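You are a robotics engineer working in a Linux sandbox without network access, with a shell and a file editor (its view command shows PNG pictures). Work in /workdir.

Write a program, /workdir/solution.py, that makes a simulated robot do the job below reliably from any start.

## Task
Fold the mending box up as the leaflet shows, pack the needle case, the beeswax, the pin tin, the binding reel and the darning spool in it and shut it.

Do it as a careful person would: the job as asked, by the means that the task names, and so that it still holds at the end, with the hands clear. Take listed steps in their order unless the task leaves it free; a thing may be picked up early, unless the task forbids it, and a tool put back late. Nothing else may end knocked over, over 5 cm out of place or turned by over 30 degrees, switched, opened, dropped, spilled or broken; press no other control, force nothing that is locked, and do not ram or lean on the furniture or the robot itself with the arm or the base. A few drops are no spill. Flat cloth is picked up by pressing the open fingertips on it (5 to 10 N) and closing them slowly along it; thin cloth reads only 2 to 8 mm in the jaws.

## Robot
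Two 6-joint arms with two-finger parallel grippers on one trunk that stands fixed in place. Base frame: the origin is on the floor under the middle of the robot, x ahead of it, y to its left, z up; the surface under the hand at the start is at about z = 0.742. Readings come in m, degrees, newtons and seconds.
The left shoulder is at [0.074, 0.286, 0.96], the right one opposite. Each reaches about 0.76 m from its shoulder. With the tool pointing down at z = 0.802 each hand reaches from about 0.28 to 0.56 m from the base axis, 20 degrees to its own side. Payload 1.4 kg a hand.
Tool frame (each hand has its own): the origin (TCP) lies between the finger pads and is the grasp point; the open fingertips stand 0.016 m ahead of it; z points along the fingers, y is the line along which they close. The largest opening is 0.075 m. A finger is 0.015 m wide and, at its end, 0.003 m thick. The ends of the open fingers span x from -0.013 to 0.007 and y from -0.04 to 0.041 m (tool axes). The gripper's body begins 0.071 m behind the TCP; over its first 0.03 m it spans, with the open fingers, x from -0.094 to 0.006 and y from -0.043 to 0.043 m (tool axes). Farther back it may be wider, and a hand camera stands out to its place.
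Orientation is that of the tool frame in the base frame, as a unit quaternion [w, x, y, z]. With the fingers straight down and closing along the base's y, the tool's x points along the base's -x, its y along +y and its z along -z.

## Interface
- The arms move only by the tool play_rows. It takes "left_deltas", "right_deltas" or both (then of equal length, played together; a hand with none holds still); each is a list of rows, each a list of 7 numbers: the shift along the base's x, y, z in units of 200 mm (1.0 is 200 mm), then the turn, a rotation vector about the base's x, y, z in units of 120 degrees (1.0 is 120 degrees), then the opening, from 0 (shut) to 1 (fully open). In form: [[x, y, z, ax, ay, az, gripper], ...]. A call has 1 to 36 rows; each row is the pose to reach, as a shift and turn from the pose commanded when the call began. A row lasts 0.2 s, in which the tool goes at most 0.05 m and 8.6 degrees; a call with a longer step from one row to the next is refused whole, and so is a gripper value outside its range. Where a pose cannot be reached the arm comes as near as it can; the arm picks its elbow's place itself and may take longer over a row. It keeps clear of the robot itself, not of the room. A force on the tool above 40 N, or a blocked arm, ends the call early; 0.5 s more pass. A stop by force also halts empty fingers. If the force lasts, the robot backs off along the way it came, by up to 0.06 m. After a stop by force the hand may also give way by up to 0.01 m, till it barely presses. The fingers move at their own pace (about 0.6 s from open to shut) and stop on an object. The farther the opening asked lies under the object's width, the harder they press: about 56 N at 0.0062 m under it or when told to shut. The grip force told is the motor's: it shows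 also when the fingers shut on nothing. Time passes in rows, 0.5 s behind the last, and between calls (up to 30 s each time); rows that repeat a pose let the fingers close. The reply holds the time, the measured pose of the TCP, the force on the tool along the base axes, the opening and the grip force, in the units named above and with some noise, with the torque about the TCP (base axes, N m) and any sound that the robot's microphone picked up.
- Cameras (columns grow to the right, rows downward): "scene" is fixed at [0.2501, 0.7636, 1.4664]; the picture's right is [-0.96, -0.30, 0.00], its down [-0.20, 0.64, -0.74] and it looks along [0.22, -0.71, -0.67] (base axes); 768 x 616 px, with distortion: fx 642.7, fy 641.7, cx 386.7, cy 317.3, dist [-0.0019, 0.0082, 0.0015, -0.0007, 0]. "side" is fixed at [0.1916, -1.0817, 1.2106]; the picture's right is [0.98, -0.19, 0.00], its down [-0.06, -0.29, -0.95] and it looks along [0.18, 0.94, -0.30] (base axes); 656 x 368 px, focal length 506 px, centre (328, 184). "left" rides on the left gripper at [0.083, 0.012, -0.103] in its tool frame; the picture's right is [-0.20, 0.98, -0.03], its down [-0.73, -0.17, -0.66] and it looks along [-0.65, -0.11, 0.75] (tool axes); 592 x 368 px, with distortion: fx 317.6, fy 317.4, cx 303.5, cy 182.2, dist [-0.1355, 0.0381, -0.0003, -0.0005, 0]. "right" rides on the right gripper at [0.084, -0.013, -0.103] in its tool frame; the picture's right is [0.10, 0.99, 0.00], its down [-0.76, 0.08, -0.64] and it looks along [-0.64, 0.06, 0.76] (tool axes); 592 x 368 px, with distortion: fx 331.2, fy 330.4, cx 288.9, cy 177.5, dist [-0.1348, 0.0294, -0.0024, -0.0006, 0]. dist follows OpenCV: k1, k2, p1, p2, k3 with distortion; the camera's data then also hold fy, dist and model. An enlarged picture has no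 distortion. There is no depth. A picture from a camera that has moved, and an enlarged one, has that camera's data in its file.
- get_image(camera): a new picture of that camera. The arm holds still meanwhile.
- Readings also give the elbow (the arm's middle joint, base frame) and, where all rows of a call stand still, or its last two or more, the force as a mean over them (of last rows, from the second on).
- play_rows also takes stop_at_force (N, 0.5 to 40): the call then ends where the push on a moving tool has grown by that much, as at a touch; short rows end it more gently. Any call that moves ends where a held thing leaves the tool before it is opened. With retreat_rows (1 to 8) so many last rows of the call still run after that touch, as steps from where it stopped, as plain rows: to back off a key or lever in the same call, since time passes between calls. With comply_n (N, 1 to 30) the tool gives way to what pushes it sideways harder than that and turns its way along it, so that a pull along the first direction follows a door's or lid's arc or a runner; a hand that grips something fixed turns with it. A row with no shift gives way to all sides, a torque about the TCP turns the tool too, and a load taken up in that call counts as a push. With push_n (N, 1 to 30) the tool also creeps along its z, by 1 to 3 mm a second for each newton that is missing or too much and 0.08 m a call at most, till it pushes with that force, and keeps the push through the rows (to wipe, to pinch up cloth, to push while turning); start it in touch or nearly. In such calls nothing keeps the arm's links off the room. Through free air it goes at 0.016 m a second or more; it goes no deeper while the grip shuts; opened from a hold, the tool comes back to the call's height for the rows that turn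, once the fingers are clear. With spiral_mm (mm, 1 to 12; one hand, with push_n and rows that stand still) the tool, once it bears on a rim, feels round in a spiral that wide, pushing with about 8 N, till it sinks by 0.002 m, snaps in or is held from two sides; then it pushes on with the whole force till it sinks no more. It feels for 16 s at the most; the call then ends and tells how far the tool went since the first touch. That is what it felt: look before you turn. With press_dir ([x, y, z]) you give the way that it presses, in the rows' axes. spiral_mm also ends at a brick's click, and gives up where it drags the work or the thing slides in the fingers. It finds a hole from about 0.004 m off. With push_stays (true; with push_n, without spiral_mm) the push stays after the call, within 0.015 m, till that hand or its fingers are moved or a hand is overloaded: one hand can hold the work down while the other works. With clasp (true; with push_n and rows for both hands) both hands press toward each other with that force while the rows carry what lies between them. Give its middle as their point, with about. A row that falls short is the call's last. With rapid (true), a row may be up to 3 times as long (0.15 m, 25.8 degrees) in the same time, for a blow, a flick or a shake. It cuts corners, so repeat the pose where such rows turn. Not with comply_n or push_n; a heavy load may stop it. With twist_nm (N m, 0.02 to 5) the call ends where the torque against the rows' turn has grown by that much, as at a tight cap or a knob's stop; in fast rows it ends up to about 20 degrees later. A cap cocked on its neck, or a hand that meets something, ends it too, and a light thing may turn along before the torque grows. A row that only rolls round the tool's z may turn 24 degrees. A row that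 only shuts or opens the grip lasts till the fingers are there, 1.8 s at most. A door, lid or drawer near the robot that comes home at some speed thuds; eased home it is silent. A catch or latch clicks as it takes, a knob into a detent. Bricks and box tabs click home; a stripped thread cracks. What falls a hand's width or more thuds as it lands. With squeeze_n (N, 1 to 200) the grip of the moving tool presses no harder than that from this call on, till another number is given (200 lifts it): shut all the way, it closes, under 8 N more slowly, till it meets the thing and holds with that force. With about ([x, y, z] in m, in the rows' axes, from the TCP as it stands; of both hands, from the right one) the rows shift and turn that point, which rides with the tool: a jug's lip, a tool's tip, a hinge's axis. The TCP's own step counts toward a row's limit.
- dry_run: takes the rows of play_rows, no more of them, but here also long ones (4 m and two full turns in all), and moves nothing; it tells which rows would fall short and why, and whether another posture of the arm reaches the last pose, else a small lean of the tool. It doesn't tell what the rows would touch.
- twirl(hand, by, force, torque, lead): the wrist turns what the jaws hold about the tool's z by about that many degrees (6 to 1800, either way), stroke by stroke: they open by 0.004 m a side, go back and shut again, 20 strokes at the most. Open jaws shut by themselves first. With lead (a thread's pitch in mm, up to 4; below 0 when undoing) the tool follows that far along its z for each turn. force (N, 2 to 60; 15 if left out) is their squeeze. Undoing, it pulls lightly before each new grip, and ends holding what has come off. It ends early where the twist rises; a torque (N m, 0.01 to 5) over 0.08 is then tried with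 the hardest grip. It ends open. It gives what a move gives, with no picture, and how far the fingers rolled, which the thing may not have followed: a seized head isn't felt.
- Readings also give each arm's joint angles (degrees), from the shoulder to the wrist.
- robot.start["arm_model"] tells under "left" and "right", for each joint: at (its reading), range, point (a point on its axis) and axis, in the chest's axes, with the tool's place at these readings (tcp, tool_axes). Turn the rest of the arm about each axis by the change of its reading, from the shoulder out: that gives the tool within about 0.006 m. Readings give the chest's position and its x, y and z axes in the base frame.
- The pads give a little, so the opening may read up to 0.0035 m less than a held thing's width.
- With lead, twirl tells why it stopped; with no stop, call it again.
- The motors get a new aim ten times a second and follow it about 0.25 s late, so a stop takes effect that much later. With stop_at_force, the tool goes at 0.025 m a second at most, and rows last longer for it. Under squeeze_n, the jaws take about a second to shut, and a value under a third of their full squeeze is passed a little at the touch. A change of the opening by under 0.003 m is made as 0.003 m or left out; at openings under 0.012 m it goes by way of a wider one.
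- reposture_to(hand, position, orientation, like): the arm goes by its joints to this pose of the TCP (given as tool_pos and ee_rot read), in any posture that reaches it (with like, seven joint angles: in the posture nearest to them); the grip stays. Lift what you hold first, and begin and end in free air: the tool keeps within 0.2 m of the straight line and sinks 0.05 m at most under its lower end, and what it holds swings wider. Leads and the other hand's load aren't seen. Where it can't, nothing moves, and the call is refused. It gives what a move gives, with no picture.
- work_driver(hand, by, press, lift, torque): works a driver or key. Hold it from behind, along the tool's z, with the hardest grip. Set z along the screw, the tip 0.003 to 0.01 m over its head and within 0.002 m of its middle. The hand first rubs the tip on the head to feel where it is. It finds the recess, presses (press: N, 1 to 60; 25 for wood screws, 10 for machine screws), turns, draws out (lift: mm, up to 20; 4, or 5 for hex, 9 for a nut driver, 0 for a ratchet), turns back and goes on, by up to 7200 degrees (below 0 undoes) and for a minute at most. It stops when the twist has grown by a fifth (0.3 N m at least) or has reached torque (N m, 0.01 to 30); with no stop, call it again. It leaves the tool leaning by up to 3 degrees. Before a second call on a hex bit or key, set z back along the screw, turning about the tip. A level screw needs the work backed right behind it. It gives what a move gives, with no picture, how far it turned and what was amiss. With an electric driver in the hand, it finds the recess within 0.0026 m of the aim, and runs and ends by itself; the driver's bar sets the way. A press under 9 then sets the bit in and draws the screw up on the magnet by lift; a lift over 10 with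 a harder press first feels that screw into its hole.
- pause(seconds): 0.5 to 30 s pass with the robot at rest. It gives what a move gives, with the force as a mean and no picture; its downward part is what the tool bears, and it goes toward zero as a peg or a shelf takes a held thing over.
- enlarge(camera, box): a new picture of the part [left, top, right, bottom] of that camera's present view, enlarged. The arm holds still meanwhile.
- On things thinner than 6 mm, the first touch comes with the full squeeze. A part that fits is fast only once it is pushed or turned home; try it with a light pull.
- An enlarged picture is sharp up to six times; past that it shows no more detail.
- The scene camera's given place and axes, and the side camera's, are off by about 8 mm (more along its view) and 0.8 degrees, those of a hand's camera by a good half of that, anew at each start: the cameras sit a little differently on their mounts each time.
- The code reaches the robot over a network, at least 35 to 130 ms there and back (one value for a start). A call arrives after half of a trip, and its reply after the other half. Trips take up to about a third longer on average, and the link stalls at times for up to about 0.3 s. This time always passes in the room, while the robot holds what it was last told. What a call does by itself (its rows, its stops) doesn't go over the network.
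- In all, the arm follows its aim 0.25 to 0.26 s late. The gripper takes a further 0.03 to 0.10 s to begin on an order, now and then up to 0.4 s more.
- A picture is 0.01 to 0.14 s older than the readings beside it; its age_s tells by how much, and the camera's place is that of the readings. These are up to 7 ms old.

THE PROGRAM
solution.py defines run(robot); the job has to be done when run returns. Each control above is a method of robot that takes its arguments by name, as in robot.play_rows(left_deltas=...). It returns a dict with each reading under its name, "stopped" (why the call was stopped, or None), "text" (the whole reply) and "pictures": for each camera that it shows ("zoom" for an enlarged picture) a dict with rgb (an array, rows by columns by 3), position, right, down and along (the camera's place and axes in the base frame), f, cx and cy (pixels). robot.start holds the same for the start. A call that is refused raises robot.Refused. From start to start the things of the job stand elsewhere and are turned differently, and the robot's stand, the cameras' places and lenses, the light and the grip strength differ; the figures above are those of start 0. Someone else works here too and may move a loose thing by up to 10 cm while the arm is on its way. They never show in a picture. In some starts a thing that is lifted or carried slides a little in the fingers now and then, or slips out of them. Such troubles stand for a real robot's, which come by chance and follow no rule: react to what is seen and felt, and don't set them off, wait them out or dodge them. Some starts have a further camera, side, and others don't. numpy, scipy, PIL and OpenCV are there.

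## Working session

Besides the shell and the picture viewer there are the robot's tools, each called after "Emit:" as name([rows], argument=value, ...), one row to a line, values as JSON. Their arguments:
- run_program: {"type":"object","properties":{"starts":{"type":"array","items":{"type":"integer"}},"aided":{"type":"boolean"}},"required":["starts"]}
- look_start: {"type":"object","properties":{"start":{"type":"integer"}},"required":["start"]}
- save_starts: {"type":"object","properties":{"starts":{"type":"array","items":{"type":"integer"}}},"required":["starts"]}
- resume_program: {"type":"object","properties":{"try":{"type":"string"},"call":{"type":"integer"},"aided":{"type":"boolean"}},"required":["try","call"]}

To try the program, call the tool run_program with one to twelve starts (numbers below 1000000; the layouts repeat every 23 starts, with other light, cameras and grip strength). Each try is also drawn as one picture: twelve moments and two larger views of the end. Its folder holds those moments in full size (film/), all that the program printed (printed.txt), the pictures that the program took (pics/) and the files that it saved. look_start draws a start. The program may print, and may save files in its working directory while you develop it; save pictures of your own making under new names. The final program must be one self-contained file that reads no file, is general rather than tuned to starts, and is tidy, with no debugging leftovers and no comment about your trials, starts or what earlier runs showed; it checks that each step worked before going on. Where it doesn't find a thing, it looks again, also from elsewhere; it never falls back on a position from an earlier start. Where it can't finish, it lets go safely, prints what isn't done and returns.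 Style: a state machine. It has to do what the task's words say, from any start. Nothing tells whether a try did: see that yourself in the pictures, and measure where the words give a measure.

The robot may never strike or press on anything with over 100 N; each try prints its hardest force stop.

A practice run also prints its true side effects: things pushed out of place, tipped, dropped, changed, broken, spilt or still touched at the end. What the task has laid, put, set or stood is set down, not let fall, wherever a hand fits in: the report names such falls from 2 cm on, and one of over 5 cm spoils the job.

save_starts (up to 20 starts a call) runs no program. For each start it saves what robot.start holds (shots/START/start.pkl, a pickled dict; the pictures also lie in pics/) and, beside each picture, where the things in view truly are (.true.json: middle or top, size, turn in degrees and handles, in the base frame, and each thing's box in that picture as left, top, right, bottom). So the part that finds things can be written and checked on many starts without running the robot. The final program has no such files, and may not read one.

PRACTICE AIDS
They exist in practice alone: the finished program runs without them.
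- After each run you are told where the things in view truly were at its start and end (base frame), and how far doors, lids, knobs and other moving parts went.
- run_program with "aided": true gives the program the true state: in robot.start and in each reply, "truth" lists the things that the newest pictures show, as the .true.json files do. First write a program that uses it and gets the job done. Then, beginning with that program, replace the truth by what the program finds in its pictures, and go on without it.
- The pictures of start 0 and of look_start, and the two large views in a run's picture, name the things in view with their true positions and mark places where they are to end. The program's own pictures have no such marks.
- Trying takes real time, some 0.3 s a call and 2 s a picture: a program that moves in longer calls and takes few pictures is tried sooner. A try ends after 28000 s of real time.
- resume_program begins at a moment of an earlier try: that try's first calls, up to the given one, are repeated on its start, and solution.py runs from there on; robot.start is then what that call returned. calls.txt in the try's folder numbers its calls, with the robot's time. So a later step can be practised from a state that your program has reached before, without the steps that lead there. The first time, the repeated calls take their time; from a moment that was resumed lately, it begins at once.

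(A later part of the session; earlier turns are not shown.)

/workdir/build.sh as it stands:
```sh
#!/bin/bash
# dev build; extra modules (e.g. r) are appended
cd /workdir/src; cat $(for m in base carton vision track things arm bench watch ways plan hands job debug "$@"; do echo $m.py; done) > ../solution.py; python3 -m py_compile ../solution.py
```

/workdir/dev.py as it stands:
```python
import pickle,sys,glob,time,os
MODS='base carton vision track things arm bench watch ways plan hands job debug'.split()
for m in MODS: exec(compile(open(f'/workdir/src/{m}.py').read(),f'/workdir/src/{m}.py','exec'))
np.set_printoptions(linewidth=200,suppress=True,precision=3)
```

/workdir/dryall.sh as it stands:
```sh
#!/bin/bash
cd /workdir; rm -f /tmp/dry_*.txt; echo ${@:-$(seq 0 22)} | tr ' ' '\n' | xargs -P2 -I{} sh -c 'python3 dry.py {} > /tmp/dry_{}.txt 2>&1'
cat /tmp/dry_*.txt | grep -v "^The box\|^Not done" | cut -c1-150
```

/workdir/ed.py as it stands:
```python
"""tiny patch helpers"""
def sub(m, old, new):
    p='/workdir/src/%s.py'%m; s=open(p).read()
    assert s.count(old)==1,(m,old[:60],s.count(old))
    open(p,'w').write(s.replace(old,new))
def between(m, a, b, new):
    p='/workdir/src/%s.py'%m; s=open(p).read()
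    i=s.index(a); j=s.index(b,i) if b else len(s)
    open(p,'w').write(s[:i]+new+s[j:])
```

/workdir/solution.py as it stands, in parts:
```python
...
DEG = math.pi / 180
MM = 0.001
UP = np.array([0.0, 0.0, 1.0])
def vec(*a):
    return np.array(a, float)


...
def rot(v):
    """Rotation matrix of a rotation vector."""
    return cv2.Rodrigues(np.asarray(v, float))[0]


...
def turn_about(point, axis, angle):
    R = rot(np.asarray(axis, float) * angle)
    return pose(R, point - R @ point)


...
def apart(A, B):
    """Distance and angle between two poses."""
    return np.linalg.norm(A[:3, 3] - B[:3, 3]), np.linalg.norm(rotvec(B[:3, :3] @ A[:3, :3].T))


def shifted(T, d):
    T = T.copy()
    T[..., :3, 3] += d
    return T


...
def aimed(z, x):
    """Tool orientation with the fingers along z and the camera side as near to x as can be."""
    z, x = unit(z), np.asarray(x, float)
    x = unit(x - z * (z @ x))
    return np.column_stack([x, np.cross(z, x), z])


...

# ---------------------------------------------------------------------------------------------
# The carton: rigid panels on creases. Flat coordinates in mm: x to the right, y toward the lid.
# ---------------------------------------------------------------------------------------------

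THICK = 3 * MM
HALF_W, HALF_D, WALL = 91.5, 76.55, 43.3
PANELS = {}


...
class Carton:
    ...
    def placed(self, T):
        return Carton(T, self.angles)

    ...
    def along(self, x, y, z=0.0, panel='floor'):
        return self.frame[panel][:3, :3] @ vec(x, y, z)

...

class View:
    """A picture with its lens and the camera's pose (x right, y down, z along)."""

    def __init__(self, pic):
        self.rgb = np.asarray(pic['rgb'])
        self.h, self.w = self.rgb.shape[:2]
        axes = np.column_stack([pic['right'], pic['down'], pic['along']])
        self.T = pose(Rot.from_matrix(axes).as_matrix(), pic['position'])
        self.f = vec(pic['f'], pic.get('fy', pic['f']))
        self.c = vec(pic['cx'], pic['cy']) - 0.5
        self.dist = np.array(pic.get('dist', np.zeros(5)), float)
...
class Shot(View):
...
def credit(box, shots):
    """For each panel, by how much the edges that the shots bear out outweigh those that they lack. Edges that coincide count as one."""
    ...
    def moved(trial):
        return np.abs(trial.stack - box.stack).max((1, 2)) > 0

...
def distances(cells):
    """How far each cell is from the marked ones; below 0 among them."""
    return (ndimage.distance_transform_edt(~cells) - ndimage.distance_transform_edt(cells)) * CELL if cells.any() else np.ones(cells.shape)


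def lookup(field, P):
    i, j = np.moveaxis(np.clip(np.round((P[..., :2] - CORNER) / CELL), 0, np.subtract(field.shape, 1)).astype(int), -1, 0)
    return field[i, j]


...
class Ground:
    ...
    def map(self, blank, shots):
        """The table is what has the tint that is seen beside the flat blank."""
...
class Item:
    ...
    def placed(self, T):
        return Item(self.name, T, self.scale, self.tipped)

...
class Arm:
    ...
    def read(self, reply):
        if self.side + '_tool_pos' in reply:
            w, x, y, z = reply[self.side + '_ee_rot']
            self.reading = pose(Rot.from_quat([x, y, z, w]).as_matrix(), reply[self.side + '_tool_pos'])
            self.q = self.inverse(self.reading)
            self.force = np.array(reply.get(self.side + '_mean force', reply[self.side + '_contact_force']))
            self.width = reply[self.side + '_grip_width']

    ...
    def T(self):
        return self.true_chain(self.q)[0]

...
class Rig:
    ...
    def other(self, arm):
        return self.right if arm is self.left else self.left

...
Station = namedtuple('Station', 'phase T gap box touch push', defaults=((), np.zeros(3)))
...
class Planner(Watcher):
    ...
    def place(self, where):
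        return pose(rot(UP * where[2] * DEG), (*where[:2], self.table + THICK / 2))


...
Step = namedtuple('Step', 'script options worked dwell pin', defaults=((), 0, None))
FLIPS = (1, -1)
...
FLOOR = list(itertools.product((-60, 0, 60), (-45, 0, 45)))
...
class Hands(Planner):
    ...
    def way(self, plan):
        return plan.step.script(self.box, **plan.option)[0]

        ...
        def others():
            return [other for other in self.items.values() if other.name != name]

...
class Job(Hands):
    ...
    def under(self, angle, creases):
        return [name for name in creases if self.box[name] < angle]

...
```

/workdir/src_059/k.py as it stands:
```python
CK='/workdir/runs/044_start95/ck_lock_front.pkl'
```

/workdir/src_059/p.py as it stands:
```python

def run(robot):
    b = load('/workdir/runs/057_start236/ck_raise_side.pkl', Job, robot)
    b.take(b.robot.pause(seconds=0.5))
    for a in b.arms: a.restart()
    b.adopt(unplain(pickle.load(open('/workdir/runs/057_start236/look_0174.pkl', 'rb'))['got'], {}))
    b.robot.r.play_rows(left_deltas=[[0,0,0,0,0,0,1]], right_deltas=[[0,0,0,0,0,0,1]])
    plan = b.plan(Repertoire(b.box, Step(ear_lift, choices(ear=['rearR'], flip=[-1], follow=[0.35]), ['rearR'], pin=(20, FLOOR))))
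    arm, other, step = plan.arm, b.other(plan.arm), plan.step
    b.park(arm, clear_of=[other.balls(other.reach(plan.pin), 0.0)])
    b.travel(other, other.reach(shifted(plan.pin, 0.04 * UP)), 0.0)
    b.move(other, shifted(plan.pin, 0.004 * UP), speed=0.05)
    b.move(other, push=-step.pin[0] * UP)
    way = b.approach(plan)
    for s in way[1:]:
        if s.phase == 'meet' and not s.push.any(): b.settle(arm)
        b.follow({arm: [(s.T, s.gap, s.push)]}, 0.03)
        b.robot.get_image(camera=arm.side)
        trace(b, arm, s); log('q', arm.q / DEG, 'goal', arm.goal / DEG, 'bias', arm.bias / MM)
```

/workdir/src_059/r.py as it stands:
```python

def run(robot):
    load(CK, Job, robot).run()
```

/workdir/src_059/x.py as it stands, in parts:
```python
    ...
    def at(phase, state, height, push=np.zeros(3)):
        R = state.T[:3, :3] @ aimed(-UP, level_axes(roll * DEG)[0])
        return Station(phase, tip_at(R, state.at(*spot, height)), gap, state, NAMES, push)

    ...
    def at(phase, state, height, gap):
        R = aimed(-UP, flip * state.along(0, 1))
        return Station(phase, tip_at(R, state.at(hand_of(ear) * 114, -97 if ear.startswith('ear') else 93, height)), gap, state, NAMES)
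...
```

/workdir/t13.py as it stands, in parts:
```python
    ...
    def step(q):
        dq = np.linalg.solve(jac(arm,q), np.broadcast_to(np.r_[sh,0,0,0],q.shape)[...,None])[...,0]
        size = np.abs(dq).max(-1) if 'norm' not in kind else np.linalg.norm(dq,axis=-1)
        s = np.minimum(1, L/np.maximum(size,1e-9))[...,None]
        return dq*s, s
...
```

```bash
cd /workdir && python3 - <<'EOF'
from ed import *
p='/workdir/src/base.py'; s=open(p).read()
doc='''"""Folds the mending box from its flat blank, packs the five sewing things in it and shuts it.

The blank serves as the target on which the cameras and both arms are calibrated. From then on a model of the carton,
rigid panels on creases, is fitted to the pictures after every action, and the state machine in `Job` reads from it
which of the leaflet's steps is due. Each step is planned for whichever hand and grip suit it best; where none does,
the carton is first slid to a better place.
"""
'''
if not s.startswith('"""'): open(p,'w').write(doc+s)
sub('vision', '''

class View:''', '''

# ---------------------------------------------------------------------------------------------
# Pictures, and fitting the carton's model to the edges in them
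# ---------------------------------------------------------------------------------------------


class View:''')
EOF
cat > final.sh <<'EOF'
#!/bin/bash
# tidy build
cd /workdir/src; cat $(for m in base carton vision track things arm bench watch ways plan hands job; do echo $m.py; done) | grep -v '#D$' > ../solution.py; cd ..; python3 -m py_compile solution.py && python3 lint.py
EOF
chmod +x final.sh
cat > lint.py <<'EOF'
import ast, builtins, re, symtable, collections
s=open('/workdir/solution.py').read(); t=ast.parse(s)
top=symtable.symtable(s,'solution.py','exec')
defined={x.get_name() for x in top.get_symbols() if x.is_assigned() or x.is_imported() or x.is_namespace()}
def walk(tb):
    yield tb
    for c in tb.get_children(): yield from walk(c)
for tb in walk(top):
    for x in tb.get_symbols():
        n=x.get_name()
        if x.is_global() and x.is_referenced() and n not in defined and not hasattr(builtins,n): print('UNDEFINED',n,tb.get_name())
words=collections.Counter(re.findall(r'[A-Za-z_]\w*',s))
loads=collections.Counter([n.id for n in ast.walk(t) if isinstance(n,ast.Name) and isinstance(n.ctx,ast.Load)])
attrs=collections.Counter([n.attr for n in ast.walk(t) if isinstance(n,ast.Attribute) and isinstance(n.ctx,ast.Load)])
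for n in defined:
    if not loads[n] and n!='run': print('UNUSED global',n)
for c in ast.walk(t):
    if isinstance(c,ast.ClassDef):
        for f in c.body:
            if isinstance(f,ast.FunctionDef) and not attrs[f.name] and not f.name.startswith('__'): print('UNUSED method',c.name,f.name)
    if isinstance(c,ast.Attribute) and isinstance(c.ctx,ast.Store) and not attrs[c.attr]: print('UNUSED attr',c.attr,c.lineno)
    if isinstance(c,ast.FunctionDef):
        st={n.id for n in ast.walk(c) if isinstance(n,ast.Name) and isinstance(n.ctx,ast.Store)}|{a.arg for a in c.args.args}
        ld={n.id for n in ast.walk(c) if isinstance(n,ast.Name) and isinstance(n.ctx,ast.Load)}
        for n in st-ld-{'_','self'}: print('UNUSED local',c.name,n)
print(len(s.splitlines()),'lines; longest',max(map(len,s.splitlines())), '; >140:', sum(len(l)>140 for l in s.splitlines()))
for w in ('truth','pickle','open(','imwrite','#D','start ','trial','run 0'):
    for i,l in enumerate(s.splitlines()):
        if w in l: print('WORD',w,i+1,l.strip()[:100])
EOF
export OMP_NUM_THREADS=1; ./build.sh && time ./dryall.sh 12 21; ./final.sh
```

```text
# 12 cpu 101 sim 1031 moves 11 min merit [0.23, 0.46, 0.61]
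# 21 cpu 145 sim 1010 moves 16 min merit [0.16, 0.29, 0.3]
UNUSED global WALL
UNUSED attr force 793
2379 lines; longest 172 ; >140: 35
WORD start  1498 start = P[(P @ (R[:, 2] + ahead / 3)).argmax()]
WORD start  1499 P = P[(start - P) @ inward < depth] - start
WORD start  1500 return pose(R, edge + depth * inward - start - (P @ ahead).max() * ahead)
WORD start  1866 node = start = np.unravel_index(np.linalg.norm((PLACES - here) / (0.02, 0.02, 7.5), axis=3).argmin()
WORD trial 511 def moved(trial):
WORD trial 512 return np.abs(trial.stack - box.stack).max((1, 2)) > 0
WORD trial 514 def worth(trial):
WORD trial 515 if (trial.outline()[moved(trial)[EDGE_OF], 2] < box.T[2, 3] - 5 * MM).any():
WORD trial 517 return credit(trial, shots).sum() - min(sum(abs(trial[crease] - box[crease]) for crease in creases) 
real	2m26.771s
user	3m58.194s
sys	0m5.641s
```

```bash
cd /workdir && grep -n "WALL\b" src/*.py; grep -n "\.force" src/*.py *.py | grep -v "^solution" | cut -c1-160; sed -n 505,535p solution.py; grep -n "\.note" solution.py
```

```text
src/carton.py:8:HALF_W, HALF_D, WALL = 91.5, 76.55, 43.3
src/arm.py:57:            self.force = np.array(reply.get(self.side + '_mean force', reply[self.side + '_contact_force']))
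        total += np.bincount(index, (shot.backing(U, n) - 0.25) / np.maximum(crowd / 1.6, 1), len(NAMES))
    return total


def search_angles(box, shots, *creases):
    """The carton with one or two creases at the angles that the shots bear out best."""
    def moved(trial):
        return np.abs(trial.stack - box.stack).max((1, 2)) > 0

    def worth(trial):
        if (trial.outline()[moved(trial)[EDGE_OF], 2] < box.T[2, 3] - 5 * MM).any():
            return -np.inf
        return credit(trial, shots).sum() - min(sum(abs(trial[crease] - box[crease]) for crease in creases) / 8, 4)

    low, high = (-25, 135) if len(creases) == 1 else (-5, 100)
    grids = [[angle for angle in box[crease] + np.arange(-144, 145, 4 if crease == creases[-1] else 8) if low < angle < high] for crease in creases]
    best = max([box] + [box.bent(**dict(zip(creases, angles))) for angles in itertools.product(*grids)], key=worth)
    return best if credit(best, shots)[moved(best)].sum() > 3 else box


def find_carton(guess, shots, reach, turn, worked=()):
    """Fit the carton to the shots, from a guess that is poor for the creases just worked."""
    def refined(box):
        creases = {name: 8 if name in worked else 3 for name in box.loose}
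        return fit(box.bent(front=89, **box.held) if box.locked else box, shots, (0, 0, 0.03, 0.004, 0.004, 0), creases, (7, 4, 3, 2))

    box = search_place(guess, shots, reach, turn)
    for creases in [worked[:2]] * (len(worked) > 1) + [[crease] for crease in worked]:
        if creases[0] in box.loose:
            box = search_angles(box, shots, *creases)
    result = refined(box)
```

```bash
cd /workdir && python3 - <<'EOF'
from ed import *
sub('carton', "HALF_W, HALF_D, WALL = 91.5, 76.55, 43.3", "HALF_W, HALF_D = 91.5, 76.55")
sub('arm', """            self.force = np.array(reply.get(self.side + '_mean force', reply[self.side + '_contact_force']))
""", "")
import re
p='/workdir/src/track.py'; s=open(p).read(); s=re.sub(r'\btrial\b','other',s); open(p,'w').write(s)
EOF
./final.sh; awk 'length>140 {print NR": "$0}' solution.py
```

```text
2378 lines; longest 172 ; >140: 35
WORD start  1497 start = P[(P @ (R[:, 2] + ahead / 3)).argmax()]
WORD start  1498 P = P[(start - P) @ inward < depth] - start
WORD start  1499 return pose(R, edge + depth * inward - start - (P @ ahead).max() * ahead)
WORD start  1865 node = start = np.unravel_index(np.linalg.norm((PLACES - here) / (0.02, 0.02, 7.5), axis=3).argmin()
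169:                 found += [[*(a + s * t), 0, *out, index, k not in creases] for s in np.linspace(2.5 * MM, length - 2.5 * MM, int(length / spacing))]
520:     grids = [[angle for angle in box[crease] + np.arange(-144, 145, 4 if crease == creases[-1] else 8) if low < angle < high] for crease in creases]
621:         self.edge, self.board, self.tall = np.minimum(self.hull, ahead), distances(board), distances((self.taken < 0) & ~board & (ahead > 0.015))
713:         return list({s[0]: s for _, other, (s,) in reversed(offers) if apart(item.T, other.T)[0] < 0.015 and other.tipped == item.tipped}.values())
827:         return np.stack([-m * yaw, rise, elbow + self.crank, pitch - rise - elbow - self.crank, np.arccos(np.clip(-m * (z * across).sum(-1), -1, 1)),
835:         return e[:6] + e[17] * load + 0.08 * DEG * np.tanh(load / 0.05), shifted(turn_about(self.base - 0.04 * UP, vec(e[6], e[7], 0), 1), e[8:11])
956:             reply = self.take(self.robot.play_rows(**{arm.side + '_deltas': [row for row, _ in rows] for arm, rows in sent.items()}, **options))
1081:         about = np.minimum(np.maximum(lookup(self.ground.tall, B), height - TALL), np.maximum(lookup(self.ground.board, B), height - BOARD) + 0.025) - B[..., 3]
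1294:         for arm in sorted(self.arms, key=lambda arm: np.linalg.norm(arm.base - point - (0 if bearing is None else 0.2 * level_axes(bearing)[0]))):
1335:         last = np.array([item.T[:3, 3] for name, item in self.items.items() if name in names or len(self.items) < len(KINDS)] or [vec(0.45, 0, self.table)])
1337:         for point, distance, bearing in ((None, 0.22, None), (None, 0.3, math.pi), (self.box.at(0, 0), 0.28, None), (vec(0.4, 0, self.table), 0.4, None)):
1358:                 if np.dot(apart(moved.T, result.box.T), (1, 0.1)) > 0.01 and credit(moved, wide).sum() > credit(guess.placed(result.box.T), wide).sum():
1365:             extra += self.view_from(result.box.outline()[EDGE_OF == NAMES.index(unsure[0])].mean(0) if unsure else result.box.at(0, 40), 0.28, bearing)
1446:     return way + [Station('leave', away, gap, box.bent(**{ear: 32})), Station('leave', shifted(away, 0.02 * UP), gap, box.bent(**{ear: 32}))], 0
1482:     way += [held('ease', wall, np.interp(wall, (95, 128), (box[ear] if angle <= 90 else 5, -backward))) for wall in np.linspace(angle, rest, 4)[1:]]
1525:         return Station(phase, shifted(gripping(state, side, spot, (-m, 0), -m * end * skew, flip), UP * MM * min(tilt, 2)), 0.0, state, [side])
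1585:         R = box.T[:3, :3] @ rot(vec(np.interp(curl, (90, 155), (tilt, 0)) * DEG, 0, 0)) @ rot(vec(0, skew * DEG, 0)) @ aimed(-UP, (flip, 0, 0))
1602:         return Station(phase, bearing_on(R, 0.06, [-finger], state, 'front', (x, -119.8), 0.009), 0.06, state, touch, state.along(0, 0, 2.5 * force, 'front'))
1606:     way = [first._replace(phase='over', T=shifted(first.T, box.along(0, -0.03, 0.03))), first._replace(T=shifted(first.T, box.along(0, -0.012)))]
1666:     way += [Station('round', P, 0.0, state, touch) for P in (shifted(way[-1].T, box.along(0, 0.012, 0.012)), shifted(behind, 0.035 * UP), behind)]
1685:     way = [above._replace(phase='over', T=shifted(first.T, 0.055 * UP)), above._replace(phase='near', T=shifted(first.T, 0.028 * UP)), first]
1790:                 low = min(panel_gaps(M @ np.array([s.box.stack for s in stock.ways[k]]), links).min(), (links[..., 2] - links[..., 3]).min() - self.table)
1813:             ease = np.min([ease, (np.minimum(room, inside - 0.01) - 0.01) / 0.02, gaps.min((1, 2)) / 0.016 - 0.15, 1.3 * -T[:, 2, 2] - 0.2], 0)
1844:         return best_team([first] + [self.plan(stock, *terms, arms=[self.other(first.arm)], avoid=first.swept) for stock in seconds] for first in firsts)
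1922:     return Step(carrying, choices(panel=panels, along=(-40, 0, 40), twist=twists, skew=(-45, -20, 0, 20, 45), flip=FLIPS, route=[route]), **more)
1954:             return Step(dragging, choices(spot=FLOOR[::2], tilt=(10, 35), bearing=range(0, 360, 90), roll=range(0, 360, 90), route=[route])),
2047:                     self.go(arm, way, phase, speed=0.03 if phase in ('meet', 'grip', 'press') else 0.06, squeeze_n=6 if step.script is towing and phase != 'leave' else 200)
2090:                 for tilt, yaws in itertools.product((0, 15, -15, 30, -30, 42, -42), [range(0, 360, 15)] if item.round else [(0, 180), (90, 270)]):
2091:                     pick = Repertoire(self.box, Step(picking, choices(item=[item], yaw=yaws, tilt=[tilt], play=(18, 10), others=[others()])))
2178:                 self.follow({two: [(shifted(s.T, GIVE * s.push), s.gap, s.push)], one: [(shifted(brace, GIVE * counter), 0.0, counter)]}, 0.03)
2216:                 State('fold the wings and the flap', lambda: not self.lid_down() and self.under(82, WINGS) + self.under(42, ['flap']), self.fold_edge, 14),
2251:         return [ear for ear in self.under(80, EARS) if self.under(40, ['front' if ear.startswith('ear') else 'back']) and ear in self.box.loose]
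2303:         self.bend([Step(ear_fold, [dict(posture, ear=ear, angle=self.overbend(ear, 153, 89)) for posture in POSTURES], [ear], 8, (12, FLOOR))
2339:                                            sink=(0, 20, 40) if panel == 'flap' else (0, 25), angle=[angle]), [panel], dwell) for panel, angle, dwell in bends])
2369:                  Step(steadying, choices(depth=(8, 10, 13), skew=skews, flip=FLIPS)), Step(tucking, choices(x=(-25, 0, 25), skew=skews, flip=FLIPS))]
```

```bash
cd /workdir && cp solution.py /tmp/before.py && python3 - <<'EOF'
import glob, re
# text before which a long line is broken
cuts = ["for s in np.linspace(2.5 * MM", "for crease in creases]", "distances((self.taken < 0)", "if apart(item.T, other.T)[0] < 0.015",
 "np.arccos(np.clip(-m * (z * across)", "shifted(turn_about(self.base - 0.04", "**options))", "np.maximum(lookup(self.ground.board, B)",
 "key=lambda arm: np.linalg.norm(arm.base - point", "or [vec(0.45, 0, self.table)])", "(vec(0.4, 0, self.table), 0.4, None))", "and credit(moved, wide)",
 "else result.box.at(0, 40)", "Station('leave', shifted(away", "for wall in np.linspace(angle, rest", "0.0, state, [side])", "@ aimed(-UP, (flip, 0, 0))",
 "state.along(0, 0, 2.5 * force", "first._replace(T=shifted(first.T, box.along(0, -0.012)))", "for P in (shifted(way[-1].T", "above._replace(phase='near'",
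 "(links[..., 2] - links[..., 3]).min()", "1.3 * -T[:, 2, 2]", "for first in firsts)", "flip=FLIPS, route=[route]), **more)", "roll=range(0, 360, 90), route",
 "squeeze_n=6 if step.script", "[range(0, 360, 15)] if item.round", "others=[others()])))", "one: [(shifted(brace", "self.fold_edge, 14)",
 "if self.under(40, ['front' if", "[ear], 8, (12, FLOOR))", "for panel, angle, dwell in bends])", "Step(tucking, choices"]
for p in glob.glob('/workdir/src/*.py'):
    if p.split('/')[-1] in ('debug.py','x.py','p.py','r.py','k.py'): continue
    out=[]
    for l in open(p).read().split('\n'):
        if len(l)>140 and not l.endswith('#D'):
            c=[c for c in cuts if c in l]
            assert len(c)==1,(l,c)
            i=l.index(c[0]); stack=[]
            for k,ch in enumerate(l[:i]):
                if ch in '([{': stack.append(k)
                elif ch in ')]}': stack.pop()
            if stack: out+= [l[:i].rstrip(), ' '*(stack[-1]+1)+l[i:]]
            else: print('MANUAL',p,l); out.append(l)
        else: out.append(l)
    open(p,'w').write('\n'.join(out))
EOF
./final.sh | head -3
```

```text
MANUAL /workdir/src/arm.py         return e[:6] + e[17] * load + 0.08 * DEG * np.tanh(load / 0.05), shifted(turn_about(self.base - 0.04 * UP, vec(e[6], e[7], 0), 1), e[8:11])
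MANUAL /workdir/src/watch.py                 if np.dot(apart(moved.T, result.box.T), (1, 0.1)) > 0.01 and credit(moved, wide).sum() > credit(guess.placed(result.box.T), wide).sum():
MANUAL /workdir/src/things.py         self.edge, self.board, self.tall = np.minimum(self.hull, ahead), distances(board), distances((self.taken < 0) & ~board & (ahead > 0.015))
2390 lines; longest 172 ; >140: 23
WORD start  1506 start = P[(P @ (R[:, 2] + ahead / 3)).argmax()]
WORD start  1507 P = P[(start - P) @ inward < depth] - startTraceback (most recent call last):
  File "<stdin>", line 21, in <module>
IndexError: pop from empty list
```

```bash
cd /workdir && python3 - <<'EOF'
import glob, re
from ed import *
sub('job', "angle=[angle]), [panel], dwell) for panel, angle, dwell in bends])", "angle=[angle]), [panel], dwell)\n                   for panel, angle, dwell in bends])")
sub('arm', "        return e[:6] + e[17] * load + 0.08 * DEG * np.tanh(load / 0.05), shifted(turn_about(self.base - 0.04 * UP, vec(e[6], e[7], 0), 1), e[8:11])",
 "        return (e[:6] + e[17] * load + 0.08 * DEG * np.tanh(load / 0.05),\n                shifted(turn_about(self.base - 0.04 * UP, vec(e[6], e[7], 0), 1), e[8:11]))")
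sub('watch', "                if np.dot(apart(moved.T, result.box.T), (1, 0.1)) > 0.01 and credit(moved, wide).sum() > credit(guess.placed(result.box.T), wide).sum():",
 "                if (np.dot(apart(moved.T, result.box.T), (1, 0.1)) > 0.01\n                        and credit(moved, wide).sum() > credit(guess.placed(result.box.T), wide).sum()):")
sub('things', "        self.edge, self.board, self.tall = np.minimum(self.hull, ahead), distances(board), distances((self.taken < 0) & ~board & (ahead > 0.015))",
 "        self.edge, self.board = np.minimum(self.hull, ahead), distances(board)\n        self.tall = distances((self.taken < 0) & ~board & (ahead > 0.015))")
cuts = ["for s in np.linspace(2.5 * MM", "for crease in creases]", "distances((self.taken < 0)", "if apart(item.T, other.T)[0] < 0.015",
 "np.arccos(np.clip(-m * (z * across)", "shifted(turn_about(self.base - 0.04", "**options))", "np.maximum(lookup(self.ground.board, B)",
 "key=lambda arm: np.linalg.norm(arm.base - point", "or [vec(0.45, 0, self.table)])", "(vec(0.4, 0, self.table), 0.4, None))", "and credit(moved, wide)",
 "else result.box.at(0, 40)", "Station('leave', shifted(away", "for wall in np.linspace(angle, rest", "0.0, state, [side])", "@ aimed(-UP, (flip, 0, 0))",
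 "state.along(0, 0, 2.5 * force", "first._replace(T=shifted(first.T, box.along(0, -0.012)))", "for P in (shifted(way[-1].T", "above._replace(phase='near'",
 "(links[..., 2] - links[..., 3]).min()", "1.3 * -T[:, 2, 2]", "for first in firsts)", "flip=FLIPS, route=[route]), **more)", "roll=range(0, 360, 90), route",
 "squeeze_n=6 if step.script", "[range(0, 360, 15)] if item.round", "others=[others()])))", "one: [(shifted(brace", "self.fold_edge, 14)",
 "if self.under(40, ['front' if", "[ear], 8, (12, FLOOR))", "for panel, angle, dwell in bends])", "Step(tucking, choices"]
for p in glob.glob('/workdir/src/*.py'):
    if p.split('/')[-1] in ('debug.py','x.py','p.py','r.py','k.py'): continue
    out=[]
    for l in open(p).read().split('\n'):
        if len(l)>140 and not l.endswith('#D'):
            c=[c for c in cuts if c in l]
            assert len(c)==1,(l,c)
            i=l.index(c[0]); stack=[]
            for k,ch in enumerate(l[:i]):
                if ch in '([{': stack.append(k)
                elif ch in ')]}' and stack: stack.pop()
            if stack: out+= [l[:i].rstrip(), ' '*(stack[-1]+1)+l[i:]]
            else: print('MANUAL',p,l); out.append(l)
        else: out.append(l)
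    open(p,'w').write('\n'.join(out))
EOF
./final.sh | head -1; awk 'length>140 {print NR": "$0}' solution.py; diff /tmp/before.py solution.py | grep '^>' | cut -c1-150
```

```text
MANUAL /workdir/src/job.py                  Step(steadying, choices(depth=(8, 10, 13), skew=skews, flip=FLIPS)), Step(tucking, choices(x=(-25, 0, 25), skew=skews, flip=FLIPS))]
MANUAL /workdir/src/ways.py         R = box.T[:3, :3] @ rot(vec(np.interp(curl, (90, 155), (tilt, 0)) * DEG, 0, 0)) @ rot(vec(0, skew * DEG, 0)) @ aimed(-UP, (flip, 0, 0))
2411 lines; longest 149 ; >140: 2
1601:         R = box.T[:3, :3] @ rot(vec(np.interp(curl, (90, 155), (tilt, 0)) * DEG, 0, 0)) @ rot(vec(0, skew * DEG, 0)) @ aimed(-UP, (flip, 0, 0))
2402:                  Step(steadying, choices(depth=(8, 10, 13), skew=skews, flip=FLIPS)), Step(tucking, choices(x=(-25, 0, 25), skew=skews, flip=FLIPS))]
>                 found += [[*(a + s * t), 0, *out, index, k not in creases]
>                           for s in np.linspace(2.5 * MM, length - 2.5 * MM, int(length / spacing))]
>     grids = [[angle for angle in box[crease] + np.arange(-144, 145, 4 if crease == creases[-1] else 8) if low < angle < high]
>              for crease in creases]
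>         self.edge, self.board = np.minimum(self.hull, ahead), distances(board)
>         self.tall = distances((self.taken < 0) & ~board & (ahead > 0.015))
>         return list({s[0]: s for _, other, (s,) in reversed(offers)
>                      if apart(item.T, other.T)[0] < 0.015 and other.tipped == item.tipped}.values())
>         return np.stack([-m * yaw, rise, elbow + self.crank, pitch - rise - elbow - self.crank,
>                          np.arccos(np.clip(-m * (z * across).sum(-1), -1, 1)),
>         return (e[:6] + e[17] * load + 0.08 * DEG * np.tanh(load / 0.05),
>                 shifted(turn_about(self.base - 0.04 * UP, vec(e[6], e[7], 0), 1), e[8:11]))
>             reply = self.take(self.robot.play_rows(**{arm.side + '_deltas': [row for row, _ in rows] for arm, rows in sent.items()},
>                                                    **options))
>         about = np.minimum(np.maximum(lookup(self.ground.tall, B), height - TALL),
>                            np.maximum(lookup(self.ground.board, B), height - BOARD) + 0.025) - B[..., 3]
>         for arm in sorted(self.arms,
>                           key=lambda arm: np.linalg.norm(arm.base - point - (0 if bearing is None else 0.2 * level_axes(bearing)[0]))):
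>         last = np.array([item.T[:3, 3] for name, item in self.items.items() if name in names or len(self.items) < len(KINDS)]
>                         or [vec(0.45, 0, self.table)])
>         for point, distance, bearing in ((None, 0.22, None), (None, 0.3, math.pi), (self.box.at(0, 0), 0.28, None),
>                                          (vec(0.4, 0, self.table), 0.4, None)):
>                 if (np.dot(apart(moved.T, result.box.T), (1, 0.1)) > 0.01
>                         and credit(moved, wide).sum() > credit(guess.placed(result.box.T), wide).sum()):
>             extra += self.view_from(result.box.outline()[EDGE_OF == NAMES.index(unsure[0])].mean(0) if unsure
>                                     else result.box.at(0, 40), 0.28, bearing)
>     return way + [Station('leave', away, gap, box.bent(**{ear: 32})),
>                   Station('leave', shifted(away, 0.02 * UP), gap, box.bent(**{ear: 32}))], 0
>     way += [held('ease', wall, np.interp(wall, (95, 128), (box[ear] if angle <= 90 else 5, -backward)))
>             for wall in np.linspace(angle, rest, 4)[1:]]
>         return Station(phase, shifted(gripping(state, side, spot, (-m, 0), -m * end * skew, flip), UP * MM * min(tilt, 2)),
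>                        0.0, state, [side])
>         return Station(phase, bearing_on(R, 0.06, [-finger], state, 'front', (x, -119.8), 0.009), 0.06, state, touch,
>                        state.along(0, 0, 2.5 * force, 'front'))
>     way = [first._replace(phase='over', T=shifted(first.T, box.along(0, -0.03, 0.03))),
>            first._replace(T=shifted(first.T, box.along(0, -0.012)))]
>     way += [Station('round', P, 0.0, state, touch)
>             for P in (shifted(way[-1].T, box.along(0, 0.012, 0.012)), shifted(behind, 0.035 * UP), behind)]
>     way = [above._replace(phase='over', T=shifted(first.T, 0.055 * UP)),
>            above._replace(phase='near', T=shifted(first.T, 0.028 * UP)), first]
>                 low = min(panel_gaps(M @ np.array([s.box.stack for s in stock.ways[k]]), links).min(),
>                           (links[..., 2] - links[..., 3]).min() - self.table)
>             ease = np.min([ease, (np.minimum(room, inside - 0.01) - 0.01) / 0.02, gaps.min((1, 2)) / 0.016 - 0.15,
>                            1.3 * -T[:, 2, 2] - 0.2], 0)
>         return best_team([first] + [self.plan(stock, *terms, arms=[self.other(first.arm)], avoid=first.swept) for stock in seconds]
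>                          for first in firsts)
>     return Step(carrying, choices(panel=panels, along=(-40, 0, 40), twist=twists, skew=(-45, -20, 0, 20, 45),
>                                   flip=FLIPS, route=[route]), **more)
>             return Step(dragging, choices(spot=FLOOR[::2], tilt=(10, 35), bearing=range(0, 360, 90),
>                                           roll=range(0, 360, 90), route=[route])),
>                     self.go(arm, way, phase, speed=0.03 if phase in ('meet', 'grip', 'press') else 0.06,
>                             squeeze_n=6 if step.script is towing and phase != 'leave' else 200)
>                 for tilt, yaws in itertools.product((0, 15, -15, 30, -30, 42, -42),
>                                                     [range(0, 360, 15)] if item.round else [(0, 180), (90, 270)]):
>                     pick = Repertoire(self.box, Step(picking, choices(item=[item], yaw=yaws, tilt=[tilt], play=(18, 10),
>                                                                       others=[others()])))
>                 self.follow({two: [(shifted(s.T, GIVE * s.push), s.gap, s.push)],
>                              one: [(shifted(brace, GIVE * counter), 0.0, counter)]}, 0.03)
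>                 State('fold the wings and the flap', lambda: not self.lid_down() and self.under(82, WINGS) + self.under(42, ['flap']),
>                       self.fold_edge, 14),
>         return [ear for ear in self.under(80, EARS)
>                 if self.under(40, ['front' if ear.startswith('ear') else 'back']) and ear in self.box.loose]
>         self.bend([Step(ear_fold, [dict(posture, ear=ear, angle=self.overbend(ear, 153, 89)) for posture in POSTURES],
>                         [ear], 8, (12, FLOOR))
>                                            sink=(0, 20, 40) if panel == 'flap' else (0, 25), angle=[angle]), [panel], dwell)
>                    for panel, angle, dwell in bends])
```

```bash
cd /workdir && python3 - <<'EOF'
from ed import *
sub('job', "flip=FLIPS)), Step(tucking,", "flip=FLIPS)),\n                 Step(tucking,")
sub('ways', "        R = box.T[:3, :3] @ rot(vec(np.interp(curl, (90, 155), (tilt, 0)) * DEG, 0, 0)) @ rot(vec(0, skew * DEG, 0)) @ aimed(-UP, (flip, 0, 0))",
 "        R = (box.T[:3, :3] @ rot(vec(np.interp(curl, (90, 155), (tilt, 0)) * DEG, 0, 0))\n             @ rot(vec(0, skew * DEG, 0)) @ aimed(-UP, (flip, 0, 0)))")
EOF
./final.sh | head -1; python3 - <<'EOF'
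import ast, difflib
a=ast.unparse(ast.parse(open('/tmp/before.py').read())).splitlines(); b=ast.unparse(ast.parse(open('/workdir/solution.py').read())).splitlines()
print('\n'.join(l[:200] for l in difflib.unified_diff(a,b,lineterm='',n=0)))
EOF
cat dry.py | head -60
```

```text
2413 lines; longest 140 ; >140: 0
--- 
+++ 
@@ -548 +548,2 @@
-        self.edge, self.board, self.tall = (np.minimum(self.hull, ahead), distances(board), distances((self.taken < 0) & ~board & (ahead > 0.015)))
+        self.edge, self.board = (np.minimum(self.hull, ahead), distances(board))
+        self.tall = distances((self.taken < 0) & ~board & (ahead > 0.015))
from dev import *
import dev,tempfile
exec(open('/workdir/mock.py').read(),dev.__dict__)
class Dry(Job):
    def prepare(s):
        import json
        sh=Shot(s.robot.start['pictures']['scene'],balls=s.all_balls()); tr=json.load(open('/workdir/shots/%d/pics/000_scene.true.json'%s.n)); 
        T={}
        for f in glob.glob('/workdir/shots/%d/pics/*.true.json'%s.n):
            j=json.load(open(f)); T.update({t['name']:t for t in (j if isinstance(j,list) else next(v for v in j.values() if isinstance(v,list)))})
        s.box=Carton(true_pose(T['mending box'])); s.table=s.box.T[2,3]-THICK/2
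        sh.slack=np.repeat((.8*DEG,.02),3); sh.T=sh.swing_onto(s.box,3); sh.T=fit(s.box,[sh]).poses[0]; sh.white=sh.card_colour(s.box)
        s.ground=Ground(s.box,[sh]); s.items={k:Item(k,pose(true_pose(T[k])[:3,:3],(*T[k]['centre'][:2],s.table+BOARD))) for k in KINDS}
        s.ground.mark_board(s.items.values()); s.mind(); s.park(*s.arms); s.ready=True
    def glance(s,*a): pass
    def perform(s,plan): s.last=plan; super().perform(plan)
    def survey(s,*w):
        s.park(*s.arms); p=getattr(s,'last',None); s.last=None
        if not p or not w: return
        f=p.step.script
        if f is ear_fold: s.box=s.box.bent(**{w[0]:89})
        if f is side_fold: s.box=s.box.bent(**{w[0]:43 if p.option['angle']<100 else 86})
        if f is rocking: s.box=s.box.bent(**{w[0]:27 if w[0]=='front' else 37 if p.option['angle']>85 else 31})
        if f is edge_fold: s.box=s.box.bent(**{w[0]:50 if p.option['angle']<120 else 88})
        if f is carrying and w: s.box=s.box.bent(**{w[0]:87})
        if f is seating: s.clicks=2
        if f is rolling: s.clicks=2*(s.n%2); s.box=s.box.bent(top=81,inner=98)
    def seek_items(s,n): s.park(*s.arms); return []
    def spot_items(s,n,sh,t=()): return []
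    def views_of(s,*a): return []
_save=dev.save
def sv(b,n):
    l=b.__dict__.pop('last',None); _save(b,n); b.last=None
dev.save=sv; dev.check_box=lambda *a:None
dev.find_carton=lambda b,*a:Fit(b,[],[dict(good=np.zeros(1),index=np.zeros(1))],{})
for n in map(int,sys.argv[1:] if __name__=="__main__" else []):
    os.makedirs('/tmp/dry/%d'%n,exist_ok=True); os.chdir('/tmp/dry/%d'%n); os.system('rm -f log.txt')
    m=dev.Mock(pickle.load(open('/workdir/shots/%d/start.pkl'%n,'rb'))); m.Refused=KeyboardInterrupt
    b=Dry(spy(m)); b.n=n; m.adopt(b); t=time.time(); b.run()
    L=open('log.txt').read(); print('#',n,'cpu %.0f sim %.0f'%(time.time()-t,m.state['clock']),'moves',L.count('] place'),'min merit',sorted(float(l.split()[-1]) for l in L.splitlines() if '==' in l)[:3],flush=True)
```

```bash
cd /workdir && rm -rf src_060 && cp -r src src_060 && cp solution.py old/solution_060.py && head -30 solution.py && tail -12 solution.py
```

```text
"""Folds the mending box from its flat blank, packs the five sewing things in it and shuts it.

The blank serves as the target on which the cameras and both arms are calibrated. From then on a model of the carton,
rigid panels on creases, is fitted to the pictures after every action, and the state machine in `Job` reads from it
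which of the leaflet's steps is due. Each step is planned for whichever hand and grip suit it best; where none does,
the carton is first slid to a better place.
"""
import itertools
import math
import re
from collections import Counter, namedtuple
from contextlib import suppress
from functools import cached_property

import numpy as np
import cv2
from scipy import ndimage
from scipy.optimize import least_squares
from scipy.spatial.distance import cdist
from scipy.spatial.transform import Rotation as Rot

DEG = math.pi / 180
MM = 0.001
UP = np.array([0.0, 0.0, 1.0])


def vec(*a):
    return np.array(a, float)


        steps = [Step(lid_push, choices(x=(-30, 0, 30), tilt=(30, 40, 52), bearing=range(120, 241, 20), roll=(-30, 0, 30, 150, 180, 210))),
                 Step(steadying, choices(depth=(8, 10, 13), skew=skews, flip=FLIPS)),
                 Step(tucking, choices(x=(-25, 0, 25), skew=skews, flip=FLIPS))]
        push, hold, tuck = self.arrange(team_at)
        self.worked = ('back', 'lid', 'flap')
        self.lower_lid(push, hold)
        self.tuck_flap(push, tuck)
        self.survey('back', 'lid')


def run(robot):
    Job(robot).run()
```

Emit:
run_program(starts=[253,256,257,258,260,262,265,268,270,271,272,273])

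```text
start 253: the program ran to its end; ended at 1545 s after 851 calls; force stops 0; side effects: none; picture: runs/060_start253/film.png
truly, at the start (base frame, m): mending box middle [0.393, 0.149, 0.744], turned -24.0 degrees; needle case middle [0.455, -0.146, 0.759], turned -168.0 degrees; mending box inside top [0.394, 0.15, 0.745], turned -24.0 degrees; beeswax middle [0.452, -0.228, 0.761], turned 29.0 degrees; pin tin middle [0.549, -0.106, 0.761], turned 166.0 degrees; binding reel middle [0.601, -0.211, 0.762], turned 114.0 degrees; darning spool middle [0.553, -0.208, 0.765], turned -119.0 degrees; mending box left front ear middle [0.25, 0.102, 0.744], turned to -0.0 degrees (shut 90.0, open 0.0); mending box wall top middle [0.344, 0.036, 0.744], turned to -0.0 degrees (shut 90.0, open 0.0); mending box inner wall middle [0.334, 0.013, 0.744], turned to 0.0 degrees (shut 90.0, open 0.0); mending box front wall middle [0.354, 0.059, 0.744], turned to -0.0 degrees (shut 90.0, open 0.0); mending box left side middle [0.29, 0.194, 0.744], turned to 0.0 degrees (shut 90.0, open 0.0); notions board middle [0.524, -0.178, 0.747], turned -101.0 degrees; mending box right front ear middle [0.457, 0.012, 0.744], turned to -0.0 degrees (shut 90.0, open 0.0); mending box left back ear middle [0.329, 0.283, 0.744], turned to 0.0 degrees (shut 90.0, open 0.0); mending box right side middle [0.497, 0.103, 0.744], turned to 0.0 degrees (shut 90.0, open 0.0)
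truly, at the end (base frame, m): mending box middle [0.425, 0.097, 0.744], turned 45.0 degrees; needle case middle [0.476, 0.11, 0.754], turned -76.0 degrees; mending box inside top [0.424, 0.098, 0.745], turned 45.0 degrees; beeswax middle [0.437, 0.153, 0.755], turned 45.0 degrees; pin tin middle [0.411, 0.046, 0.755], turned 165.0 degrees; binding reel middle [0.425, 0.1, 0.756], turned 143.0 degrees; darning spool middle [0.371, 0.088, 0.759], turned 102.0 degrees
truly, parts that move: mending box left front ear turns from 90 (shut) to 0 (open) degrees: -0 at the start, -4.8 to 156.9 on the way, 89.5 at the end; mending box wall top turns from 90 (shut) to 0 (open) degrees: -0 at the start, -0 to 97.8 on the way, 80.6 at the end; mending box inner wall turns from 90 (shut) to 0 (open) degrees: 0 at the start, 0 to 109.6 on the way, 98.3 at the end; mending box front wall turns from 90 (shut) to 0 (open) degrees: -0 at the start, -0 to 91.3 on the way, 89.4 at the end; mending box left side turns from 90 (shut) to 0 (open) degrees: 0 at the start, 0 to 143.5 on the way, 89.6 at the end; mending box right front ear turns from 90 (shut) to 0 (open) degrees: -0 at the start, -1 to 152.8 on the way, 89.5 at the end; mending box left back ear turns from 90 (shut) to 0 (open) degrees: 0 at the start, -13.5 to 150.9 on the way, 89.3 at the end; mending box right side turns from 90 (shut) to 0 (open) degrees: 0 at the start, -0.4 to 142.2 on the way, 88.7 at the end
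The box is folded, packed and shut.

start 256: the program ran to its end; ended at 1489 s after 636 calls; force stops 0; side effects: pb box front is still touched; pb box inner is still touched; picture: runs/060_start256/film.png
truly, at the start (base frame, m): mending box middle [0.521, 0.168, 0.736], turned 2.0 degrees; needle case middle [0.527, -0.095, 0.752], turned 167.0 degrees; mending box inside top [0.521, 0.17, 0.737], turned 2.0 degrees; beeswax middle [0.573, -0.188, 0.754], turned -68.0 degrees; pin tin middle [0.375, -0.163, 0.754], turned -6.0 degrees; binding reel middle [0.472, -0.232, 0.753], turned 135.0 degrees; darning spool middle [0.439, -0.115, 0.759], turned -66.0 degrees; mending box left front ear middle [0.412, 0.063, 0.736], turned to -0.0 degrees (shut 90.0, open 0.0); mending box left side middle [0.407, 0.164, 0.736], turned to 0.0 degrees (shut 90.0, open 0.0); notions board middle [0.486, -0.16, 0.739], turned 91.0 degrees; mending box left back ear middle [0.404, 0.261, 0.736], turned to 0.0 degrees (shut 90.0, open 0.0); mending box front wall middle [0.525, 0.07, 0.736], turned to -0.0 degrees (shut 90.0, open 0.0); mending box wall top middle [0.526, 0.045, 0.736], turned to -0.0 degrees (shut 90.0, open 0.0); mending box inner wall middle [0.526, 0.021, 0.736], turned to 0.0 degrees (shut 90.0, open 0.0); mending box back wall middle [0.517, 0.266, 0.736], turned to -0.0 degrees (shut 90.0, open 0.0); mending box left lid wing middle [0.41, 0.358, 0.736], turned to 0.0 degrees (shut 90.0, open 0.0)
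truly, at the end (base frame, m): mending box middle [0.24, -0.4, 0.962], turned -43.0 degrees; needle case middle [0.527, -0.095, 0.752], turned 167.0 degrees; mending box inside top [0.241, -0.399, 0.963], turned -43.0 degrees; beeswax middle [0.573, -0.188, 0.754], turned -68.0 degrees; pin tin middle [0.375, -0.163, 0.754], turned -6.0 degrees; binding reel middle [0.472, -0.232, 0.753], turned 135.0 degrees; darning spool middle [0.439, -0.115, 0.759], turned -66.0 degrees; mending box wall top middle [0.2, -0.422, 1.035], turned to 95.7 degrees (shut 90.0, open 0.0); mending box front wall middle [0.193, -0.434, 1.018], turned to 88.2 degrees (shut 90.0, open 0.0); mending box inner wall middle [0.205, -0.423, 1.012], turned to 53.8 degrees (shut 90.0, open 0.0); mending box right front ear middle [0.242, -0.475, 1.029], turned to 89.5 degrees (shut 90.0, open 0.0); mending box left front ear middle [0.149, -0.389, 1.004], turned to 89.5 degrees (shut 90.0, open 0.0); mending box right side middle [0.31, -0.451, 0.998], turned to 89.8 degrees (shut 90.0, open 0.0); mending box left side middle [0.179, -0.329, 0.963], turned to 89.8 degrees (shut 90.0, open 0.0); mending box right back ear middle [0.341, -0.393, 0.958], turned to 90.4 degrees (shut 90.0, open 0.0); mending box left back ear middle [0.245, -0.303, 0.931], turned to 88.7 degrees (shut 90.0, open 0.0)
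truly, parts that move: mending box left front ear turns from 90 (shut) to 0 (open) degrees: -0 at the start, -18.2 to 154.2 on the way, 89.5 at the end; mending box left side turns from 90 (shut) to 0 (open) degrees: 0 at the start, 0 to 144.2 on the way, 89.8 at the end; mending box left back ear turns from 90 (shut) to 0 (open) degrees: 0 at the start, -15.3 to 150.6 on the way, 88.7 at the end; mending box front wall turns from 90 (shut) to 0 (open) degrees: -0 at the start, -0.3 to 90.9 on the way, 88.2 at the end; mending box wall top turns from 90 (shut) to 0 (open) degrees: -0 at the start, -0 to 97.8 on the way, 95.7 at the end; mending box inner wall turns from 90 (shut) to 0 (open) degrees: 0 at the start, 0 to 59.2 on the way, 53.8 at the end; mending box back wall turns from 90 (shut) to 0 (open) degrees: -0 at the start, -1.2 to 3.9 on the way, 0.1 at the end; mending box left lid wing turns from 90 (shut) to 0 (open) degrees: 0 at the start, 0 to 0.5 on the way, 0.5 at the end
Not done: press the tabs home, raise the back wall, fold the wings and the flap, pack the items, shut the lid.
Trouble in trying to lock the front wall: the move was cut short: stopped in row 2 (right hand): the held thing left the tool; the commanded pose is now the measured one.
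Trouble in trying to clear the hands: the box is not to be made out.

start 257: the program ran to its end; ended at 335 s after 178 calls; force stops 0; side effects: none; picture: runs/060_start257/film.png
truly, at the start (base frame, m): mending box middle [0.367, 0.274, 0.735], turned 1.0 degrees; needle case middle [0.273, -0.091, 0.752], turned 73.0 degrees; mending box inside top [0.367, 0.275, 0.737], turned 1.0 degrees; beeswax middle [0.277, -0.023, 0.753], turned -98.0 degrees; pin tin middle [0.341, -0.011, 0.753], turned 164.0 degrees; binding reel middle [0.41, -0.056, 0.752], turned 134.0 degrees; darning spool middle [0.352, -0.092, 0.757], turned -117.0 degrees; notions board middle [0.332, -0.057, 0.738], turned -95.0 degrees; mending box front wall middle [0.369, 0.175, 0.735], turned to -0.0 degrees (shut 90.0, open 0.0); mending box wall top middle [0.369, 0.15, 0.735], turned to -0.0 degrees (shut 90.0, open 0.0); mending box inner wall middle [0.37, 0.126, 0.735], turned to 0.0 degrees (shut 90.0, open 0.0); mending box left front ear middle [0.256, 0.171, 0.735], turned to -0.0 degrees (shut 90.0, open 0.0); mending box left side middle [0.254, 0.272, 0.735], turned to 0.0 degrees (shut 90.0, open 0.0); mending box right front ear middle [0.482, 0.175, 0.735], turned to -0.0 degrees (shut 90.0, open 0.0); mending box right side middle [0.481, 0.275, 0.735], turned to 0.0 degrees (shut 90.0, open 0.0); mending box back wall middle [0.366, 0.372, 0.735], turned to -0.0 degrees (shut 90.0, open 0.0)
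truly, at the end (base frame, m): mending box middle [0.374, 0.264, 0.735], turned -5.0 degrees; needle case middle [0.273, -0.091, 0.752], turned 73.0 degrees; mending box inside top [0.374, 0.265, 0.737], turned -5.0 degrees; beeswax middle [0.277, -0.023, 0.753], turned -98.0 degrees; pin tin middle [0.341, -0.011, 0.753], turned 164.0 degrees; binding reel middle [0.41, -0.056, 0.752], turned 134.0 degrees; darning spool middle [0.352, -0.092, 0.757], turned -117.0 degrees; mending box left lid wing middle [0.287, 0.466, 0.735], turned to 0.0 degrees (shut 90.0, open 0.0); mending box left back ear middle [0.269, 0.37, 0.735], turned to 0.0 degrees (shut 90.0, open 0.0); mending box left side middle [0.261, 0.273, 0.735], turned to 0.0 degrees (shut 90.0, open 0.0); mending box lid middle [0.39, 0.454, 0.735], turned to -0.0 degrees (shut 90.0, open 0.0); mending box lid flap middle [0.397, 0.542, 0.735], turned to 0.0 degrees (shut 90.0, open 0.0); mending box back wall middle [0.382, 0.362, 0.735], turned to -0.0 degrees (shut 90.0, open 0.0)
truly, parts that move: mending box front wall turns from 90 (shut) to 0 (open) degrees: -0 at the start, -0 to -0 on the way, 0 at the end; mending box wall top turns from 90 (shut) to 0 (open) degrees: -0 at the start, -0 to -0 on the way, -0 at the end; mending box inner wall turns from 90 (shut) to 0 (open) degrees: 0 at the start, 0 to 0 on the way, -0 at the end; mending box left front ear turns from 90 (shut) to 0 (open) degrees: -0 at the start, -0 to -0 on the way, 0 at the end; mending box left side turns from 90 (shut) to 0 (open) degrees: 0 at the start, 0 to 0 on the way, 0 at the end; mending box right front ear turns from 90 (shut) to 0 (open) degrees: -0 at the start, -0 to -0 on the way, 0 at the end; mending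 box right side turns from 90 (shut) to 0 (open) degrees: 0 at the start, 0 to 0 on the way, 0 at the end; mending box back wall turns from 90 (shut) to 0 (open) degrees: -0 at the start, -0 to -0 on the way, -0 at the end
Not done: raise the side walls, fold in the ears, raise the front wall, square the side walls, lock the front wall, press the tabs home, raise the back wall, fold the wings and the flap, pack the items, shut the lid.
Trouble in trying to raise the side walls: the crease rearR has not bent.

start 258: the program ran to its end; ended at 1562 s after 935 calls; force stops 0; side effects: none; picture: runs/060_start258/film.png
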